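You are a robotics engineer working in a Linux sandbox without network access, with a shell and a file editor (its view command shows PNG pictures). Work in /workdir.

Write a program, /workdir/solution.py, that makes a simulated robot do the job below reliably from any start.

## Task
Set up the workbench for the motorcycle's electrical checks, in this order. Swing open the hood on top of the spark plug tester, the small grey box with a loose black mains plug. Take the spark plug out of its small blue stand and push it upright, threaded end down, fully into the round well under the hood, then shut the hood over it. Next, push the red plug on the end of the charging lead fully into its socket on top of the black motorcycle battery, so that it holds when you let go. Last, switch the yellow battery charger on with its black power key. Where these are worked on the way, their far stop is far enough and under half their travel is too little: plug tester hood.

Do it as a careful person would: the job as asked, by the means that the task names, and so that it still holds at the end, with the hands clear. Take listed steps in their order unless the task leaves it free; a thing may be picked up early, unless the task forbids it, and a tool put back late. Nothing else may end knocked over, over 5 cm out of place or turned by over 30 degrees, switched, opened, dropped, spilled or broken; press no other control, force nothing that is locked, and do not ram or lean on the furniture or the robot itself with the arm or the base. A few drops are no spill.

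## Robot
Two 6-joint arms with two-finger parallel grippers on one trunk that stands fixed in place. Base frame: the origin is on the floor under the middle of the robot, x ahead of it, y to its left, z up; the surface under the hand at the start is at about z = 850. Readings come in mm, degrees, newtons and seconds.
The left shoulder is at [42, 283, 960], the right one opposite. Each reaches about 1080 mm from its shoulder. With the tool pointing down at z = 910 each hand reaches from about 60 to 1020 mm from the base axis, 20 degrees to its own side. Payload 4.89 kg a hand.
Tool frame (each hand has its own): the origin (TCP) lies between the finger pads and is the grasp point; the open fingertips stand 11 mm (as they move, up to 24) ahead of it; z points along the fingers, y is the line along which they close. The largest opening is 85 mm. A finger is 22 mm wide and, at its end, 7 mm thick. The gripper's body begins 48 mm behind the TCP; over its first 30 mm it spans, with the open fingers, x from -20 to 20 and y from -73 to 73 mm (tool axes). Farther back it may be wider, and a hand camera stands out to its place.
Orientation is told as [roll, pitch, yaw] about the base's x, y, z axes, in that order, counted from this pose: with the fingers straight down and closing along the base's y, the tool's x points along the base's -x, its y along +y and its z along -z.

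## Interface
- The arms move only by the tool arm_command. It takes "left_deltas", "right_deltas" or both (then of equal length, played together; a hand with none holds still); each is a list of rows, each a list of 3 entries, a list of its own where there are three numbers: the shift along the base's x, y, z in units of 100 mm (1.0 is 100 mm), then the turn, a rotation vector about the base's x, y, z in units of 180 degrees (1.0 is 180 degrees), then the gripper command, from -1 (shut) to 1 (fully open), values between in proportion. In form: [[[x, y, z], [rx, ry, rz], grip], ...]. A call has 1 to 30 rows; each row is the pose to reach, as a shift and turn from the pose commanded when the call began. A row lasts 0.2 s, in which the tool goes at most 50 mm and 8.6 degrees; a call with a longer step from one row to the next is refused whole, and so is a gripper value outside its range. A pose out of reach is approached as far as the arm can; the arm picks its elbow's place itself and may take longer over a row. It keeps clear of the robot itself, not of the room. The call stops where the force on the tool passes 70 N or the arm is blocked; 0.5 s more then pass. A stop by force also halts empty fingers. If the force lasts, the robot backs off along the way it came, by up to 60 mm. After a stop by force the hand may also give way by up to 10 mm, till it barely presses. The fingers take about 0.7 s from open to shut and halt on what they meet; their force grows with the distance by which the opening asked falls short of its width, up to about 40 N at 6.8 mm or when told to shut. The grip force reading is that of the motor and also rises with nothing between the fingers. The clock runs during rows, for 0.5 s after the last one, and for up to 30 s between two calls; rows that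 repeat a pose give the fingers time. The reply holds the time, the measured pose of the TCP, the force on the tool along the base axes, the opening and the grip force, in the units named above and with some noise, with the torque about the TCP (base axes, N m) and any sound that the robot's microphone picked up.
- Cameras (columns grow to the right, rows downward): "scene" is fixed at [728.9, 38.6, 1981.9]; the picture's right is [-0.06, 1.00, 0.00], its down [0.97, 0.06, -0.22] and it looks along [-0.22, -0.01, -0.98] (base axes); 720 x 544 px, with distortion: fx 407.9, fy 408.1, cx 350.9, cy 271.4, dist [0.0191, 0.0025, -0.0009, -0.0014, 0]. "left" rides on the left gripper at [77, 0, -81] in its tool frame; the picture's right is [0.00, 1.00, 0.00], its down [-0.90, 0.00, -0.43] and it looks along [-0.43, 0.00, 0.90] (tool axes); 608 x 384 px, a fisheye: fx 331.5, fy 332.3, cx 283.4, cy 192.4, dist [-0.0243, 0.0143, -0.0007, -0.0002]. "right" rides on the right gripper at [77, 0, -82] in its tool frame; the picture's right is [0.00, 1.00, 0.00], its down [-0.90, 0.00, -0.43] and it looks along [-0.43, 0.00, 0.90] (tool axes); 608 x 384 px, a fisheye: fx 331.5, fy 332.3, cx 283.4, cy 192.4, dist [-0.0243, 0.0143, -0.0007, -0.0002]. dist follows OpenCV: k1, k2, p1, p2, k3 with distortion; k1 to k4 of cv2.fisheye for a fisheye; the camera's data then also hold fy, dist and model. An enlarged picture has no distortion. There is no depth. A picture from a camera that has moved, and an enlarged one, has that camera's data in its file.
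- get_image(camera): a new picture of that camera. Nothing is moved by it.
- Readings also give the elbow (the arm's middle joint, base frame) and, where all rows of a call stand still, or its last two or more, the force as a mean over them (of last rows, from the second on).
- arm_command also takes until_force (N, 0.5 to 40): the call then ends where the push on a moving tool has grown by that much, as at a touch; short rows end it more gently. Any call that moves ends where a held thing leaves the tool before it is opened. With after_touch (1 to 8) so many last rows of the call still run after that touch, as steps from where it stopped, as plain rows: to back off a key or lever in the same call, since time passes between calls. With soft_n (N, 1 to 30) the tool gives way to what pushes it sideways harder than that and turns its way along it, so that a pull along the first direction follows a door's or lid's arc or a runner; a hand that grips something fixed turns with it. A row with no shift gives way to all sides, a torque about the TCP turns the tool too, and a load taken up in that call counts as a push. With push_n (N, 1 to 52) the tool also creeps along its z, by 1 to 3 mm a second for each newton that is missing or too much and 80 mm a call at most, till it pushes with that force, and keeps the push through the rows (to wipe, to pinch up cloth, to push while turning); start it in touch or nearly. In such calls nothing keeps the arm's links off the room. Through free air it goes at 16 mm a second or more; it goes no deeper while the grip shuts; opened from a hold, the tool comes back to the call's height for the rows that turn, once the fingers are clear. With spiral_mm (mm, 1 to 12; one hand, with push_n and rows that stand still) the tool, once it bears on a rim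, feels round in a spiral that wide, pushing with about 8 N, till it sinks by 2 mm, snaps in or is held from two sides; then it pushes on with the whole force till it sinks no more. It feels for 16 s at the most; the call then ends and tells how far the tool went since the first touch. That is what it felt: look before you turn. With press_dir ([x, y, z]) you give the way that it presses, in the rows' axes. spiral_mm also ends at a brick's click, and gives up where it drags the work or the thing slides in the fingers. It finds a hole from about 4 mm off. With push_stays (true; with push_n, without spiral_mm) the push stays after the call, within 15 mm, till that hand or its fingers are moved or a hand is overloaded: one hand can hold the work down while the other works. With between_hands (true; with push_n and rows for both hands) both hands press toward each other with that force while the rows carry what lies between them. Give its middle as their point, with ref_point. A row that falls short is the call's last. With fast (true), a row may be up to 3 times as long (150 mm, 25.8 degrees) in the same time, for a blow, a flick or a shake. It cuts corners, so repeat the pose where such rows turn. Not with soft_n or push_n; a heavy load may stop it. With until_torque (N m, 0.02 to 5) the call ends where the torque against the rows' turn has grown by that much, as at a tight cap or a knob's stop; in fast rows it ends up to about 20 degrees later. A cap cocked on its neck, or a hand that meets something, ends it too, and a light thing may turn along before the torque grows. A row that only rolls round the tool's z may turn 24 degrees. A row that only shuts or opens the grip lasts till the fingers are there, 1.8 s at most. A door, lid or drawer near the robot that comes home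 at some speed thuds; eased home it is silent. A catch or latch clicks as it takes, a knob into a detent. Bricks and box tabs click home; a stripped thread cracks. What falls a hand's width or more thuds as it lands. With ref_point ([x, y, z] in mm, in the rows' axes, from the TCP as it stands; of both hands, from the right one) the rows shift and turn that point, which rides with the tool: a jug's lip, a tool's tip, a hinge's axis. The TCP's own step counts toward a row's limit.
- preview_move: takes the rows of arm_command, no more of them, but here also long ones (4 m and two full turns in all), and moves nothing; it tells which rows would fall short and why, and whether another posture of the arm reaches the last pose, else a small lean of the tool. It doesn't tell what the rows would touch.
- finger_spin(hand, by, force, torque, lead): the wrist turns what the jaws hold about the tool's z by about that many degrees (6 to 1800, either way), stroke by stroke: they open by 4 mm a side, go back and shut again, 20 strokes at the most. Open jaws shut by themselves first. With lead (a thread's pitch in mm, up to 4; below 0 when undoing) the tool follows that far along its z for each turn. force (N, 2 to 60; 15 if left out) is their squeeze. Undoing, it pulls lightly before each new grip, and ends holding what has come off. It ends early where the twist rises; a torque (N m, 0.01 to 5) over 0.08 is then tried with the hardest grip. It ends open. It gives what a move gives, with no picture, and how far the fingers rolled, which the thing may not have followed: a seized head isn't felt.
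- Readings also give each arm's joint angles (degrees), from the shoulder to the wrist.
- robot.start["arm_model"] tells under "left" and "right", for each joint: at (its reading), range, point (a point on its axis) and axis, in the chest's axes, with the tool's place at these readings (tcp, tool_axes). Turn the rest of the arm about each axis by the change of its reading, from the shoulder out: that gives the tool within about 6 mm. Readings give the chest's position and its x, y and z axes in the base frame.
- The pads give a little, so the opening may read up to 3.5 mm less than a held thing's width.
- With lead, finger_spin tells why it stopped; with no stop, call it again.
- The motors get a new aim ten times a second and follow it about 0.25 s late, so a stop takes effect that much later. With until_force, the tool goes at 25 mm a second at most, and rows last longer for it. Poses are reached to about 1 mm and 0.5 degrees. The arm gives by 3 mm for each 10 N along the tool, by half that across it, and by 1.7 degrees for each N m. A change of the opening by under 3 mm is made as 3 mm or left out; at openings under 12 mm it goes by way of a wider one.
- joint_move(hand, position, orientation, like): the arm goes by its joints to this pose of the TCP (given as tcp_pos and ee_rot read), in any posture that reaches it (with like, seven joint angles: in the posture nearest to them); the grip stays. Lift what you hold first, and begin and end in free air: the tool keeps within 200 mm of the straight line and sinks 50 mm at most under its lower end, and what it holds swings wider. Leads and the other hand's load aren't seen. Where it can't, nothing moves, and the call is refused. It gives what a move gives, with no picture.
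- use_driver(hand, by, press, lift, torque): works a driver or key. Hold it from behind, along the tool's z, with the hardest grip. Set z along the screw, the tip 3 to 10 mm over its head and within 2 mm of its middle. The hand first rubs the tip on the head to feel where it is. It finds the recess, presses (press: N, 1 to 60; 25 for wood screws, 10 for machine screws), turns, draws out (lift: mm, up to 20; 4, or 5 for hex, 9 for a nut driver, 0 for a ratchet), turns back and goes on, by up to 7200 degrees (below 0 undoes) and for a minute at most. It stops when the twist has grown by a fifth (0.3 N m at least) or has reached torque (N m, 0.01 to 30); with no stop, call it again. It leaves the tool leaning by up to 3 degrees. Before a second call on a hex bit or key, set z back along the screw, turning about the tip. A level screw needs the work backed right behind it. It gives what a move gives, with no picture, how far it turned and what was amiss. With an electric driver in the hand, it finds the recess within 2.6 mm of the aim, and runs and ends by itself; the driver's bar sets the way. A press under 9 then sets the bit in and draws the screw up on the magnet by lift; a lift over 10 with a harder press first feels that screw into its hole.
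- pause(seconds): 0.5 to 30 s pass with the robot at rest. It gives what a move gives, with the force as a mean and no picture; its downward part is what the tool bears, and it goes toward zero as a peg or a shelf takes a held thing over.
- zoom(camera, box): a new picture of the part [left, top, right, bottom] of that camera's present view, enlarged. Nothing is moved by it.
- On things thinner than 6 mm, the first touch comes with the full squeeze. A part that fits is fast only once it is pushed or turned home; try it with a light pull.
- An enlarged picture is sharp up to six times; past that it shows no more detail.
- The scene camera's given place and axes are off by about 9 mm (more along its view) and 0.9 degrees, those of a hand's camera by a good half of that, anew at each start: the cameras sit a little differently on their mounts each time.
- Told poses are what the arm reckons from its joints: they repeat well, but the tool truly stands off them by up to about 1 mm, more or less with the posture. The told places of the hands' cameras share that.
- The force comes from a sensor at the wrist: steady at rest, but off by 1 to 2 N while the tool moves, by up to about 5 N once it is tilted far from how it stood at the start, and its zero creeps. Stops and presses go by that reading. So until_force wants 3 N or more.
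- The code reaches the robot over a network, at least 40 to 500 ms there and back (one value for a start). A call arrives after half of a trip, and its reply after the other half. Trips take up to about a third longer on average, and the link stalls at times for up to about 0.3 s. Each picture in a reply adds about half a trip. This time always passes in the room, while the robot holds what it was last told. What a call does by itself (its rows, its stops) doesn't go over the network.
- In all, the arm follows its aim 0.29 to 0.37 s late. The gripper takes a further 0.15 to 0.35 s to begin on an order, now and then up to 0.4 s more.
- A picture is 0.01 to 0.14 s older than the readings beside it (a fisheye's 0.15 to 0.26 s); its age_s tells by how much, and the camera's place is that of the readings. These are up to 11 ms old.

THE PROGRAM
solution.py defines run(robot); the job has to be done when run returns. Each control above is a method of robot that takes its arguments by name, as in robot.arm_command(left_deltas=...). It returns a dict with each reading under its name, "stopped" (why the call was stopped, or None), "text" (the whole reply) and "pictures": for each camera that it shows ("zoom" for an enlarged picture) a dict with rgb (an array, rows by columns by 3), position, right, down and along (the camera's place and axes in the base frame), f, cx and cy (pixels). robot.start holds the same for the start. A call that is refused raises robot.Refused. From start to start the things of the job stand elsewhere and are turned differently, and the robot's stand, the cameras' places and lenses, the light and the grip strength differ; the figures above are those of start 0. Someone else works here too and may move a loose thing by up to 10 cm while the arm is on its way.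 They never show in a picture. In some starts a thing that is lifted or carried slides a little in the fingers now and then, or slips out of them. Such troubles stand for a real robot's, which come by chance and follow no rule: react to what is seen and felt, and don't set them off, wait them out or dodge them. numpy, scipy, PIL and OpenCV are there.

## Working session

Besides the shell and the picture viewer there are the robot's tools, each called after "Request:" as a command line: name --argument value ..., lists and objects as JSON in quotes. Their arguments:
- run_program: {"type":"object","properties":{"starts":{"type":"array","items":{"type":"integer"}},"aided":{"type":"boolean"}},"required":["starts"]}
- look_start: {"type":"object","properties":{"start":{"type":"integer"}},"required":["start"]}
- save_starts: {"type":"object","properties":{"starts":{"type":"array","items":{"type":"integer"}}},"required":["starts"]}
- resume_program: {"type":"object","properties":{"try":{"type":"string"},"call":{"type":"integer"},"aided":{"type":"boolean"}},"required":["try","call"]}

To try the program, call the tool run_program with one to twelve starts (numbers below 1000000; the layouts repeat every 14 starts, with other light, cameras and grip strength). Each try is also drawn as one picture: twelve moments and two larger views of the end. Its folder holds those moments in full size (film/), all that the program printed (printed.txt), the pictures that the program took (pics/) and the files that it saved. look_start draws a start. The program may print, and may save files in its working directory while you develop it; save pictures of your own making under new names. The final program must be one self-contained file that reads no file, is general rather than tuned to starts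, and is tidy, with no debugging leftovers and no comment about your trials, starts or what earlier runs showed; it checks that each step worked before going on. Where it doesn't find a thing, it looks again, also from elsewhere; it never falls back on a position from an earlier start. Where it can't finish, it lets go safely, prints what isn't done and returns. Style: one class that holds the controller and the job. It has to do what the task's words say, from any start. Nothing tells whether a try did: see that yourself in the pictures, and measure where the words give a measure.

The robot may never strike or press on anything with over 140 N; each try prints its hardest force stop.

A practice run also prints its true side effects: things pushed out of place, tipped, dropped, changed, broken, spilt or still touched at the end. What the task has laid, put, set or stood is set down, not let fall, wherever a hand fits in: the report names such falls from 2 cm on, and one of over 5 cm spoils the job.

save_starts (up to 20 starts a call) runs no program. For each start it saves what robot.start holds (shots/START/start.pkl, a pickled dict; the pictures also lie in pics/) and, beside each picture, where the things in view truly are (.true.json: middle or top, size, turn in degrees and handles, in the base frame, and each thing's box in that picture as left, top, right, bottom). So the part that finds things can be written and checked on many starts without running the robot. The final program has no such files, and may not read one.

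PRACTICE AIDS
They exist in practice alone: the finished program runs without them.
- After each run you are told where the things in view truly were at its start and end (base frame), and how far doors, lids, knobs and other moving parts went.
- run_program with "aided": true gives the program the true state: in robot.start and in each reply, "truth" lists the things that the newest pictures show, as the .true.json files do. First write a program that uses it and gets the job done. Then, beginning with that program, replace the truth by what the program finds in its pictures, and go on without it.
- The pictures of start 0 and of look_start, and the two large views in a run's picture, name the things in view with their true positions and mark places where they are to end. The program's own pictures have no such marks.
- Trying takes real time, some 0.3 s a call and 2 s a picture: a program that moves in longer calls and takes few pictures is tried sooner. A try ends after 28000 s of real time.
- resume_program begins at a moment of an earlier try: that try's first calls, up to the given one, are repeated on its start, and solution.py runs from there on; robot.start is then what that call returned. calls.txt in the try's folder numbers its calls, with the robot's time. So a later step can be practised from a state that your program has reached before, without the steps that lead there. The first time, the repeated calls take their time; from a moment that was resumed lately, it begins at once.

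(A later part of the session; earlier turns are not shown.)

```bash
cd /workdir && sed -n 471,934p solution.py
```

```text
    def reach(self, hand, *goals):
        """Goes slowly through goals that lie close to things, and backs off if it meets anything."""
        start = self.at(hand)
        if any(self.move(hand, goal, 5, until_force=6) for goal in goals) and gap(self.at(hand), goals[-1]) > 3:
            self.blocked.append(self.at(hand))
            self.move(hand, start)
            raise RuntimeError('something is in the way')

    def ceiling(self, hand, frame):
        """The greatest height to which the arm can lift the hand from a pose."""
        x, y, z = apply(frame, WRIST) - np.multiply(SHOULDER, [1, SIDES[hand], 1])
        return frame[2, 3] - z + np.sqrt(max(ARM ** 2 - x ** 2 - y ** 2, 0))

    def route(self, hand, goal, height=SAFE):
        """Poses from over the hand to over the goal: at height, or higher if known things are in the way."""
        start = self.at(hand)
        if norm((goal - start)[:2, 3]) < 30 and alike(goal, start):
            height = BENCH
        for level in range(int(np.clip(goal[2, 3], height, SAFE)), SAFE + 200, 20):
            way = [up(max(min(level, self.ceiling(hand, p)) - p[2, 3], 0)) @ p
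                   for p in [start] + self.line(start, goal)]
            if self.clearance(hand, way, self.width(hand)) > 12:
                break
        return way

    def travel(self, hand, goal, opening=None, height=SAFE):
        way = self.route(hand, goal, height)
        self.move(hand, way[0])
        self.opening[hand] = self.opening[hand] if opening is None else opening
        self.follow(hand, [p for leg in zip(way, way[1:]) for p in self.line(*leg, 45, 8)])
        if gap(way[-1], goal) > 1:
            self.reach(hand, goal)

    def park(self, *hands):
        for hand in hands:
            goal = pose([560, 420 * SIDES[hand], 1260])
            if gap(self.at(hand), goal) > 20:
                self.travel(hand, goal)

    def grip(self, hand, opening, expected):
        self.opening[hand] = opening
        self.command(hand, [self.at(hand)] * 2)
        if abs(self.width(hand) - expected) > 3:
            self.blocked.append(self.at(hand))
            raise RuntimeError(f'the fingers stand at {self.width(hand):.0f} mm instead of {expected:.0f}')

    def let_go(self, hand, opening):
        if self.load:
            self.where[self.load.plug.name] = self.at(hand) @ self.load.hold
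        self.load = None
        self.opening[hand] = opening
        self.command(hand, [self.at(hand)] * 2)
        self.move(hand, self.at(hand) @ up(50), 15)

    def choose(self, hand, options, opening, target):
        """Of pairs of pose and cost, a pose within reach: cheap, near to upright and clear of all but the target."""
        ranked = []
        for goal, cost in options:
            room = self.clearance(hand, [goal], opening, target)
            if room > -10 and not lies(goal):
                cost += np.abs(angles(goal)) @ [0.04, 0.05, 0.3] - min(room, 4 * room, 18)
                cost += sum(20 for other in self.blocked if alike(goal, other) and norm((goal - other)[:2, 3]) < 30)
                ranked.append((cost, goal))
        for _, goal in sorted(ranked, key=lambda option: option[0]):
            way = self.route(hand, goal)[::-3][::-1] + [goal]
            if 'fall short' not in self.robot.preview_move(**self.rows(hand, way))['text']:
                return goal
        raise RuntimeError(f'the hand has no way to get at the {target}')

    @staticmethod
    def fingers(opening):
        """A model of the fingers in the hand's axes."""
        tip = 11 + 13 * np.sqrt(1 - min(opening / WIDE, 1) ** 2)
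        return [(box(xs, side * (opening / 2 + np.array(ys)), zs), None) for side in (-1, 1)
                for xs, ys, zs in (((-11.5, 11.5), (0, 13), (-tip, 25)), ((-17, 17), (4, 33), (22, 60)))]

    def clearance(self, hand, poses, opening, target=None):
        """The least distance from the hand and its load, at any of the poses, to the things that are known."""
        parts = [points for points, _ in self.fingers(opening)]
        parts += [box((-17, 17), (-68, 68), (60, 85)), box((-34, 55), (-34, 34), (85, 150)),
                  box((-98, -34), (-15, 15), (83, 118))]
        if self.load and self.load.hand == hand:
            target = self.load.plug.name
            parts += [points for points, _ in placed(self.load.hold, MODELS[target])]
        points = np.vstack([lattice(part) for part in parts])
        points = np.vstack([apply(p, points) for p in poses])
        over_bench = points[:, 2].min() - BENCH
        return min(distance(points, self.known(self.where.keys() - {target})).min(), 15 + 5 * over_bench)

    def known(self, names):
        return [part for name in names for part in placed(self.where[name], self.models[name])]

    # Finding things

    def watch(self, hand, place, height=SAFE):
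        """Holds the hand's camera over a place, which it then sees a little above the middle of its picture."""
        x, y, z = place[:3, 3]
        pitch = -np.clip((np.hypot(x, y) - 750) / 7, 0, 28)
        eye = apply(pose(pitch=pitch), self.mount[hand][:3, 3])
        back = eye[0] + (height + eye[2] - z) * np.tan(np.radians(18 - pitch))
        self.travel(hand, pose([x - back, y, height], pitch=pitch), None if self.load else WIDE)

    def locate(self, name):
        """Finds a thing and measures its pose from close by. Gives the hand whose camera then looks at it."""
        middle = pose(centre(up(0), MODELS[name]))
        for found in self.sightings(name):
            for _ in range(3):
                if found is None:
                    break
                aim = found @ middle
                hand = self.hand_for(aim[1, 3])
                self.watch(hand, aim)
                hint = found if name in RESTS else pose([*found[:2, 3], BENCH], angles(found)[0])
                found = self.spot(hand, name, aim[:2, 3], 120, [hint])
                if found is not None and gap(found @ middle, aim) < 40:
                    found = self.measure(hand, name, found) if name in RESTS else found
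                    if found is not None:
                        self.where[name] = found
                        return hand
        raise RuntimeError(f'the {name} is nowhere to be seen')

    def sightings(self, name):
        """Where a thing last was, then where the scene camera sees it, then what the hands see from lookouts."""
        yield self.where.get(name)
        self.park(*SIDES)
        yield self.spot('scene', name, (650, 0), 500)
        for x, y in LOOKOUTS:
            hand = self.hand_for(y)
            self.watch(hand, pose([x, y, BENCH]), SAFE + 130)
            yield self.spot(hand, name, (x, y), 250)

    def spot(self, camera, name, middle, reach, hints=()):
        """The pose of a thing that rests within reach of middle, or None if the camera doesn't show it there."""
        parts, rests = self.models[name], RESTS.get(name, [(up(0), WOOD)])
        span = reach + np.abs(corners(placed(rests[-1][0], parts))[:, :2]).max()
        view = self.view(camera, box((-span, span), (-span, span), [BENCH]) + [*middle, 0], name)
        guesses = [guess @ rest for rest, ground in rests
                   for guess in self.search(view, placed(rest, parts), ground, middle, reach)]
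        leads = [self.best_fit([view], parts, [guess], SLIDING, 10) for guess in [*hints, *guesses]]
        best, least = None, 0.5
        for guess, promise in sorted(leads, key=lambda lead: -lead[1])[:10]:
            if promise < 0.3 or least > 0.6:
                break
            if name in RESTS:
                found, quality = self.examine(camera, name, tumbled(guess, parts), FREE, 10)
                quality *= self.has_colour(view, name, found)
            else:
                found, quality = self.examine(camera, name, [guess], SLIDING if camera in SIDES else FLOATING)
            if quality > least:
                best, least = found, quality
        return best

    def has_colour(self, view, name, found):
        """Whether the longest part of a plug shows its own colour, and evenly, however bright the light."""
        points, colour = max(MODELS[name], key=lambda part: np.ptp(part[0][:, 2]))
        core = apply(found, 0.6 * lattice(points, 4) + 0.4 * points.mean(0))
        off = self.sample(view.tones, self.project(view, core)[None])[0] - self.tones(colour)
        return np.percentile(norm(off - [np.median(off[:, 0]), 0, 0], axis=1), 80) < 1

    def examine(self, camera, name, guesses, give, reach=5, parts=None):
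        """Fits a thing's model to an enlarged picture of the guessed poses."""
        parts = parts or self.models[name]
        view = self.view(camera, np.vstack([apply(guess, corners(parts)) for guess in guesses]), name)
        return self.best_fit([view], parts, guesses, give, reach, least=80)

    def check(self, camera, name, guesses, give):
        """The pose at which a thing is seen, close to one of the guesses; None if it is at none."""
        found, quality = self.examine(camera, name, guesses, give)
        return found if quality > 0.45 else None

    def measure(self, hand, name, guess):
        """The pose of a plug that stands, leans or lies, from views from two sides; None if they don't agree."""
        parts, start, views = MODELS[name], self.at(hand), []
        guesses = tumbled(guess, parts)
        for x, y in ((0, -70), (60, 70)):
            self.command(hand, self.line(self.at(hand), pose([x, y * SIDES[hand], 0]) @ start))
            views.append(self.view(hand, np.vstack([apply(guess, corners(parts)) for guess in guesses]), name))
        found = self.best_fit(views, parts, guesses, FREE, 10)[0]
        (x, y, z), middle = found[:3, 2], centre(found, parts)
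        flat = [pose([*middle[:2], BENCH], np.degrees(np.arctan2(y, x)) + half) @ rest
                for rest, _ in RESTS[name] if lies(rest) for half in (0, 180)]
        flat = [rest for rest in flat if abs(z) < 0.2 and rest[2, 3] - 15 < middle[2] < rest[2, 3] + 4]
        poses, give = (flat, SLIDING) if flat else ([pose(found[:3, 3])], UPRIGHT) if z > 0.99 else ([found], FREE)
        guesses = [guess @ pose(yaw=spin) for guess in poses for spin in range(0, 360, 15)]
        found, quality = self.best_fit(views, parts, guesses, give)
        return found if quality > 0.42 and apply(found, corners(parts))[:, 2].min() > BENCH - 7 else None

    def confirm(self, hand, name, give=STANDING):
        """A last look before a thing is touched, as it may have been moved."""
        found = self.check(hand, name, [self.where[name]], give)
        if found is None or gap(found, self.where[name]) > 6:
            raise RuntimeError(f'the {name} is no longer where it was')
        self.where[name] = found
        return found

    def measure_hold(self):
        """Sees how the load sits in the fingers, as it may have slid or swung. Its upper end is in their shade."""
        hand, name, hold = self.load.hand, self.load.plug.name, self.load.hold
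        guesses = [self.at(hand) @ PADS @ pose(pitch=swing) @ inv(PADS) @ hold @ up(-slide)
                   for swing in sorted(range(-35, 36, 5), key=abs) for slide in range(-5, 21, 5)]
        found, quality = self.examine(hand, name, guesses, SINKING, parts=MODELS[name][:2] + blank(MODELS[name][2:]))
        if quality > 0.3:
            self.load.hold = inv(self.at(hand)) @ found

    def hood_angle(self, hand):
        """Sees how far the hood is open, and sets it so in the tester's model."""
        self.watch(hand, self.where['tester'] @ up(100))
        hinge = self.confirm(hand, 'tester') @ HINGE
        found = self.check(hand, 'hood', [hinge @ pose(pitch=a) for a in range(0, HOOD_OPEN + 1, 5)], SWINGING)
        if found is None:
            raise RuntimeError("the hood can't be made out")
        self.models['tester'] = TESTER + blank(placed(inv(self.where['tester']) @ found, HOOD))
        return np.degrees(np.arctan2(*(inv(hinge) @ found)[[0, 2], 2]))

    def display_lit(self, hand):
        """Whether the charger's display shows dark figures."""
        self.watch(hand, self.where['charger'] @ up(70))
        points = apply(self.confirm(hand, 'charger'), DISPLAY)
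        view = self.view(hand, points)
        shade = self.sample(view.tones, self.project(view, points)[None])[0, :, 0]
        return np.mean(shade < np.percentile(shade, 70) - 0.4) > 0.05

    def calibrate(self, hand):
        """Finds how the camera sits on the hand, from the bench as seen from several poses and from the fingers."""
        self.hand_for(100 * SIDES[hand])
        lens, told = self.lens[hand], self.mount[hand]
        views, hands = [], []
        for x, y, z, yaw, pitch in CALIBRATION:
            self.move(hand, pose([x, y * SIDES[hand], z], yaw * SIDES[hand], pitch))
            views.append(self.zoom(hand, [lens['cx'] - 170, 0, lens['cx'] + 170, 340]))
            hands.append(self.at(hand))
        matches = self.match(views)

        def misses(shift, turn, level):
            for view, at in zip(views, hands):
                view.pose = at @ pose(shift, *turn) @ told
            return np.concatenate([self.transfer(*match, level).ravel() / np.sqrt(1 + len(match[2]) / 10)
                                   for match in matches])

        x = least_squares(lambda x: misses(x[:3], x[3:6], x[6]), [0, 0, 0, 0, 0, 0, BENCH], loss='soft_l1').x
        shift, rest = x[:3], x[3:]
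        tip = [(side * (6.55 + 4 * np.cos(t)), -6.9 - 4 * np.sin(t)) for side in (-1, 1) for t in np.arange(4) / 1.91]
        profile = tip + [(-10.55, 26), (10.55, 26)]
        fingers = [(box((-10, 10), (47.5 * side, 72.5 * side), (-3, 60)), None) for side in (-1, 1)]
        fingers += [(np.array([[x, y * side, z] for x, z in profile for y in ys]), colour)
                    for ys, colour in (((44.5, 49.5), (60, 60, 60)), ((42.5, 44.5), DARK)) for side in (-1, 1)]
        fingers += [(box((-12, 12), (41.5 * side, 72.5 * side), (25, 60)), None) for side in (-1, 1)]
        still = SimpleNamespace(**vars(views[0]))
        still.tones, still.front, still.behind = np.mean([view.tones for view in views], 0), [], []
        for _ in range(2):
            still.pose = pose((0, 0, 0), *rest[:3]) @ told
            found, quality = self.best_fit([still], fingers, [pose(-shift)], (100, 100, 100, 0, 0, 0), 3)
            shift = -found[:3, 3]
            rest = least_squares(lambda x: misses(shift, x[:3], x[3]), rest, loss='soft_l1').x
        if quality < 0.5 or abs(rest[3] - BENCH) > 5:
            raise RuntimeError(f"the {hand} hand's camera could not be calibrated")
        self.mount[hand] = pose(shift, *rest[:3]) @ told

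    def match(self, views):
        """For pairs of views, the pixels in both that show the same marks on the bench."""
        sift = cv2.SIFT_create(2500, contrastThreshold=0.015)
        marks = [sift.detectAndCompute(view.grey, None) for view in views]
        matches = []
        for (first, (keys1, codes1)), (second, (keys2, codes2)) in itertools.combinations(zip(views, marks), 2):
            pairs = [(keys1[best.queryIdx].pt, keys2[best.trainIdx].pt) for best, other
                     in cv2.BFMatcher().knnMatch(codes1, codes2, k=2) if best.distance < 0.8 * other.distance]
            a, b = np.reshape(pairs, (-1, 2, 2)).swapaxes(0, 1) - 0.25
            near = norm(self.transfer(first, second, a, b, BENCH), axis=1) < 40
            if near.sum() >= 12:
                flat = cv2.findHomography(a[near], b[near], cv2.RANSAC, 1.2)[1][:, 0] > 0
                if flat.sum() >= 10:
                    matches.append((first, second, a[near][flat], b[near][flat]))
        if len(matches) < 4:
            raise RuntimeError('too few marks are seen on the bench')
        return matches

    def transfer(self, first, second, a, b, level):
        """How far pixels a of one view, taken to lie on a level, fall from pixels b in another."""
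        eye = first.pose[:3, 3]
        rays = np.c_[(a - first.centre) / first.f, np.ones(len(a))] @ first.pose[:3, :3].T
        return self.project(second, eye + rays * (level - eye[2]) / rays[:, 2:]) - b

    # Pictures

    @staticmethod
    def told_pose(picture):
        axes = np.transpose([picture['right'], picture['down'], picture['along']])
        matrix = pose(picture['position'])
        matrix[:3, :3] = Rotation.from_matrix(axes).as_matrix()
        return matrix

    def eye(self, camera):
        return self.at(camera) @ self.mount[camera] if camera in SIDES else self.told_pose(self.lens[camera])

    def view(self, camera, points, subject=None):
        """An enlarged picture of the points, with what is known to lie in front of its subject and behind it."""
        lens = self.lens[camera]
        seen = apply(inv(self.eye(camera)), points)
        off = norm(seen[:, :2], axis=1, keepdims=True)
        spread = np.arctan2(off, seen[:, 2:]) / off if lens.get('model') == 'fisheye' else 1 / seen[:, 2:]
        px = [lens['cx'], lens['cy']] + lens['f'] * seen[:, :2] * spread
        margin = 6 + 12 * lens['f'] / norm(seen, axis=1).mean()
        size = np.array(lens['rgb'].shape[1::-1])
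        low = np.clip(px.min(0) - margin, 0, size - 30)
        view = self.zoom(camera, [*low, *np.clip(px.max(0) + margin, low + 30, size)])
        if camera in SIDES:
            view.front = placed(self.at(camera), self.fingers(self.width(camera)))
        if self.load and self.load.hand == camera and self.load.plug.name != subject:
            view.front += blank(placed(self.at(camera) @ self.load.hold, MODELS[self.load.plug.name]))
        if camera in SIDES and subject in ('hood', 'spark plug', 'charging plug'):
            near = [name for name in ('stand', 'tester', 'battery') if name in self.where
                    and norm((self.where[name][:3, 3] - points.mean(0))[:2]) < 100 + np.ptp(points[:, 0]) / 2]
            view.behind = [(part, colour) for part, colour in self.known(near) if colour]
        return view

    def zoom(self, camera, region):
        self.reading = self.robot.pause(seconds=0.5)
        picture = self.robot.zoom(camera=camera, box=[int(edge) for edge in region])['pictures']['zoom']
        rgb = np.asarray(picture['rgb'])
        return SimpleNamespace(grey=cv2.cvtColor(rgb, cv2.COLOR_RGB2GRAY), pose=self.eye(camera), f=picture['f'],
                               tones=cv2.GaussianBlur(self.tones(rgb), (0, 0), 1), front=[], behind=[],
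                               centre=np.array([picture['cx'], picture['cy']]), size=np.array(rgb.shape[1::-1]))

    @staticmethod
    def tones(rgb):
        """Colours as log brightness and two log ratios, so that steps between them don't depend on the light."""
        mix = np.array([[1 / 3, 2, 0], [1 / 3, -2, -2], [1 / 3, 0, 2]], np.float32)
        return np.log(np.asarray(rgb, np.float32) + 12) @ mix

    @staticmethod
    def project(view, points):
        seen = apply(inv(view.pose), points)
        return view.centre + view.f * seen[..., :2] / np.maximum(seen[..., 2:], 1)

    @staticmethod
    def sample(image, px):
        return cv2.remap(image, px.astype(np.float32), None, cv2.INTER_LINEAR, borderMode=cv2.BORDER_REPLICATE)

    def outline(self, view, parts, spacing=5):
        """Points on the visible edges of the parts, with each edge's normal in the picture and step in colour."""
        layers = view.behind + parts + view.front
        labels = np.full(view.size[::-1], -1, np.int16)
        rings = []
        for label, (points, _) in enumerate(layers):
            px = self.project(view, points)
            ring = cv2.convexHull(px.astype(np.float32), returnPoints=False)[:, 0]
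            cv2.fillConvexPoly(labels, np.round(px[ring] * 16).astype(np.int32), label, shift=4)
            rings.append((points[ring], px[ring]))
        colours = self.tones([colour or (np.nan,) * 3 for _, colour in layers] + [WOOD])
        edges = []
        for label in range(len(view.behind), len(view.behind) + len(parts)):
            points, px = (np.vstack([ring, ring[:1]]) for ring in rings[label])
            sides = np.diff(px, axis=0)
            run = np.r_[0, np.cumsum(norm(sides, axis=1))]
            along = np.arange(0, run[-1] - 0.01, np.clip(run[-1] / 30, 2, spacing))
            points = np.transpose([np.interp(along, run, column) for column in points.T])
            sides = sides[np.searchsorted(run, along, 'right') - 1]
            normals = sides[:, ::-1] * [1, -1] / norm(sides, axis=1, keepdims=True)
            px = self.project(view, points)
            inner, outer = (labels.T[tuple(np.clip(np.round(px + normals * shift).astype(int), 0, view.size - 1).T)]
                            for shift in (-1.3, 1.8))
            steps = colours[label] - colours[outer]
            seen = (inner == label) & (norm(steps, axis=1) > 0.15) & ((px > 3) & (px < view.size - 4)).all(1)
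            edges.append(np.c_[points, normals, steps][seen])
        edges = np.vstack(edges)
        return np.split(edges[distance(edges[:, :3], view.behind) > -1], [3, 5], axis=1)

    def best_fit(self, views, parts, guesses, give, reach=5, least=1):
        """Of the fits from several guesses, the pose that explains most edges, and the share of them that is seen.
        An outline with less than the least number of points counts as partly missing."""
        fits = [self.fit(views, parts, guess, give, reach) for guess in guesses]
        found, seen = max(fits, key=lambda fit: np.sum(fit[1] - 0.3))
        return found, seen.sum() / max(len(seen), least)

    def fit(self, views, parts, guess, give, reach):
        """Draws a model onto the edges within reach of it. Gives its pose and how well each edge point is seen."""
        free = np.flatnonzero(give)
        spring = 4 / np.array(give)[free] ** 2
        state = np.zeros(6)
        pivot = pose(guess[:3, 3], np.degrees(np.arctan2(-guess[0, 1], guess[1, 1])))

        def moved(step):
            return pivot @ pose(step[:3], *step[:2:-1]) @ inv(pivot) @ guess

        def layered(view):
            from_below = parts is MODELS['spark plug'] and (inv(guess) @ view.pose)[2, 3] < 20
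            return placed(moved(state), parts[::-1] if from_below else parts)

        size = np.median(np.ptp(corners(parts), axis=0))
        for reach in np.geomspace(reach, max(0.8, size / 100), 5):
            probes = [moved(state + probe) @ inv(moved(state)) for probe in 0.1 * np.eye(6)[free]]
            edges = [self.offsets(view, layered(view), probes, reach) for view in views]
            if min(map(len, edges)) < 15:
                return guess, np.zeros(1)
            (shift, trust, pixel), slope = np.vstack(edges).T[:3], np.vstack(edges)[:, 3:] / 0.1
            change = np.zeros(len(free))
            for width in (1, 0.5, 0.3, 0.2, 0.2):
                weight = trust / (1 + ((shift - slope @ change) / (width * np.maximum(reach, 3 * pixel))) ** 2)
                change = np.linalg.solve(slope.T * weight @ slope + np.diag(spring + 0.02),
                                         slope.T @ (weight * shift) - spring * state[free])
            state[free] += change
        return moved(state), trust * (np.abs(shift - slope @ change) < np.maximum(0.75 * reach, 1.5 * pixel))

    def offsets(self, view, parts, probes, reach):
        """A row for each point of an outline: how far off its edge is seen, how clearly, the size of a pixel there,
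        and how far each of the probing motions would move the point toward it."""
        points, normals, steps = self.outline(view, parts)
        if not len(points):
            return []
        px = self.project(view, points)
        pixel = norm(points - view.pose[:3, 3], axis=1) / view.f
        shift, trust = self.nearest_edges(view, px, normals, steps, np.ceil(max(reach / pixel.mean(), 2.5)))
        moves = [((self.project(view, apply(probe, points)) - px) * normals).sum(1) * pixel for probe in probes]
        return np.transpose([shift * pixel, trust, pixel, *moves])

    def nearest_edges(self, view, px, normals, steps, span):
        """How far along each normal the picture shows the expected step in colour, and how clearly, from 0 to 1."""
        shifts = np.arange(-span - 1, span + 1.1, 0.5)
        lines = px[:, None] + normals[:, None] * shifts[:, None]
        profile = np.mean([self.sample(view.tones, lines + aside * normals[:, None, ::-1] * [1, -1])
                           for aside in (-2, 0, 2)], 0)
        shifts, size = shifts[2:-2], norm(steps, axis=1)
        drops = np.einsum('nsc,nc->ns', profile[:, :-4] - profile[:, 4:], steps / size[:, None])
        best = np.argmax(drops * np.exp(-0.7 * (shifts / span) ** 2), axis=1)
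        peak = drops[np.arange(len(px)), best]
        weight = (np.maximum(drops - 0.6 * peak[:, None], 0) + 1e-9) * (np.abs(shifts - shifts[best, None]) < 2.1)
        return weight @ shifts / weight.sum(1), np.clip(peak / (0.05 + 0.1 * size), 0, 1) ** 2

    def search(self, view, parts, ground, middle, reach):
        """The poses on the bench at which a model's outline agrees best with a view.
        The outline is that from above or, of a slender thing on end, from a slant."""
        radius = norm(corners(parts)[:, :2], axis=1).max()
        cell = np.clip(radius / 16, 3, 5)
        slant = 25 if np.ptp(corners(parts)[:, 2]) > 4 * radius else 0
        above = SimpleNamespace(pose=pose(pitch=slant) @ pose([0, 0, 3000], 90, 180), f=6000, centre=300, front=[],
                                size=np.array([600, 600]), behind=[(box((-200, 200), (-200, 200), [-5]), ground)])
        points, normals, steps = self.outline(above, parts, 2 * cell)
        keep = slice(None, None, len(points) // 90 + 1)
        points, normals, steps = points[keep], normals[keep] @ above.pose[:3, :2].T, steps[keep]
        steps = steps / norm(steps, axis=1, keepdims=True)
        pad, count = int(radius / cell) + 2, int(2 * reach / cell)
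        grid = (np.arange(-pad, count + pad) - count / 2) * cell
        levels = BENCH + np.round(points[:, 2] / 5) * 5
        slopes = {}
        for z in set(levels):
            px = self.project(view, box(middle[0] + grid, middle[1] + grid, [z]).reshape(len(grid), -1, 3))
            blurred = cv2.GaussianBlur(view.tones, (0, 0), 0.9 * cell * view.f / (view.pose[2, 3] - z))
            slope = np.concatenate(np.gradient(self.sample(blurred, px), axis=(0, 1)), -1)
            seen = ((px > 0) & (px < view.size)).all(-1, keepdims=True)
            slopes[z] = seen * slope / np.hypot(norm(slope, axis=-1, keepdims=True), 0.04)
        yaws = np.arange(-180, 180, np.degrees(2.5 * cell / radius))
        scores = np.zeros((len(yaws), count, count), np.float32)
        for score, yaw in zip(scores, yaws):
            cells = np.round(apply(pose(yaw=yaw), points) / cell).astype(int) + pad
            for (i, j, _), z, normal, step in zip(cells, levels, apply(pose(yaw=yaw), normals), steps):
                score -= slopes[z][i:i + count, j:j + count] @ np.outer(normal[:2], step).astype(np.float32).ravel()
        best = scores.max(0)
        peaks = np.argwhere(best == cv2.dilate(best, np.ones((5, 5))))
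        return [pose([middle[0] + grid[i + pad], middle[1] + grid[j + pad], BENCH], yaws[scores[:, i, j].argmax()])
                for i, j in peaks[np.argsort(-best[tuple(peaks.T)])[:5]]]


def run(robot):
    Workbench(robot).run()
```

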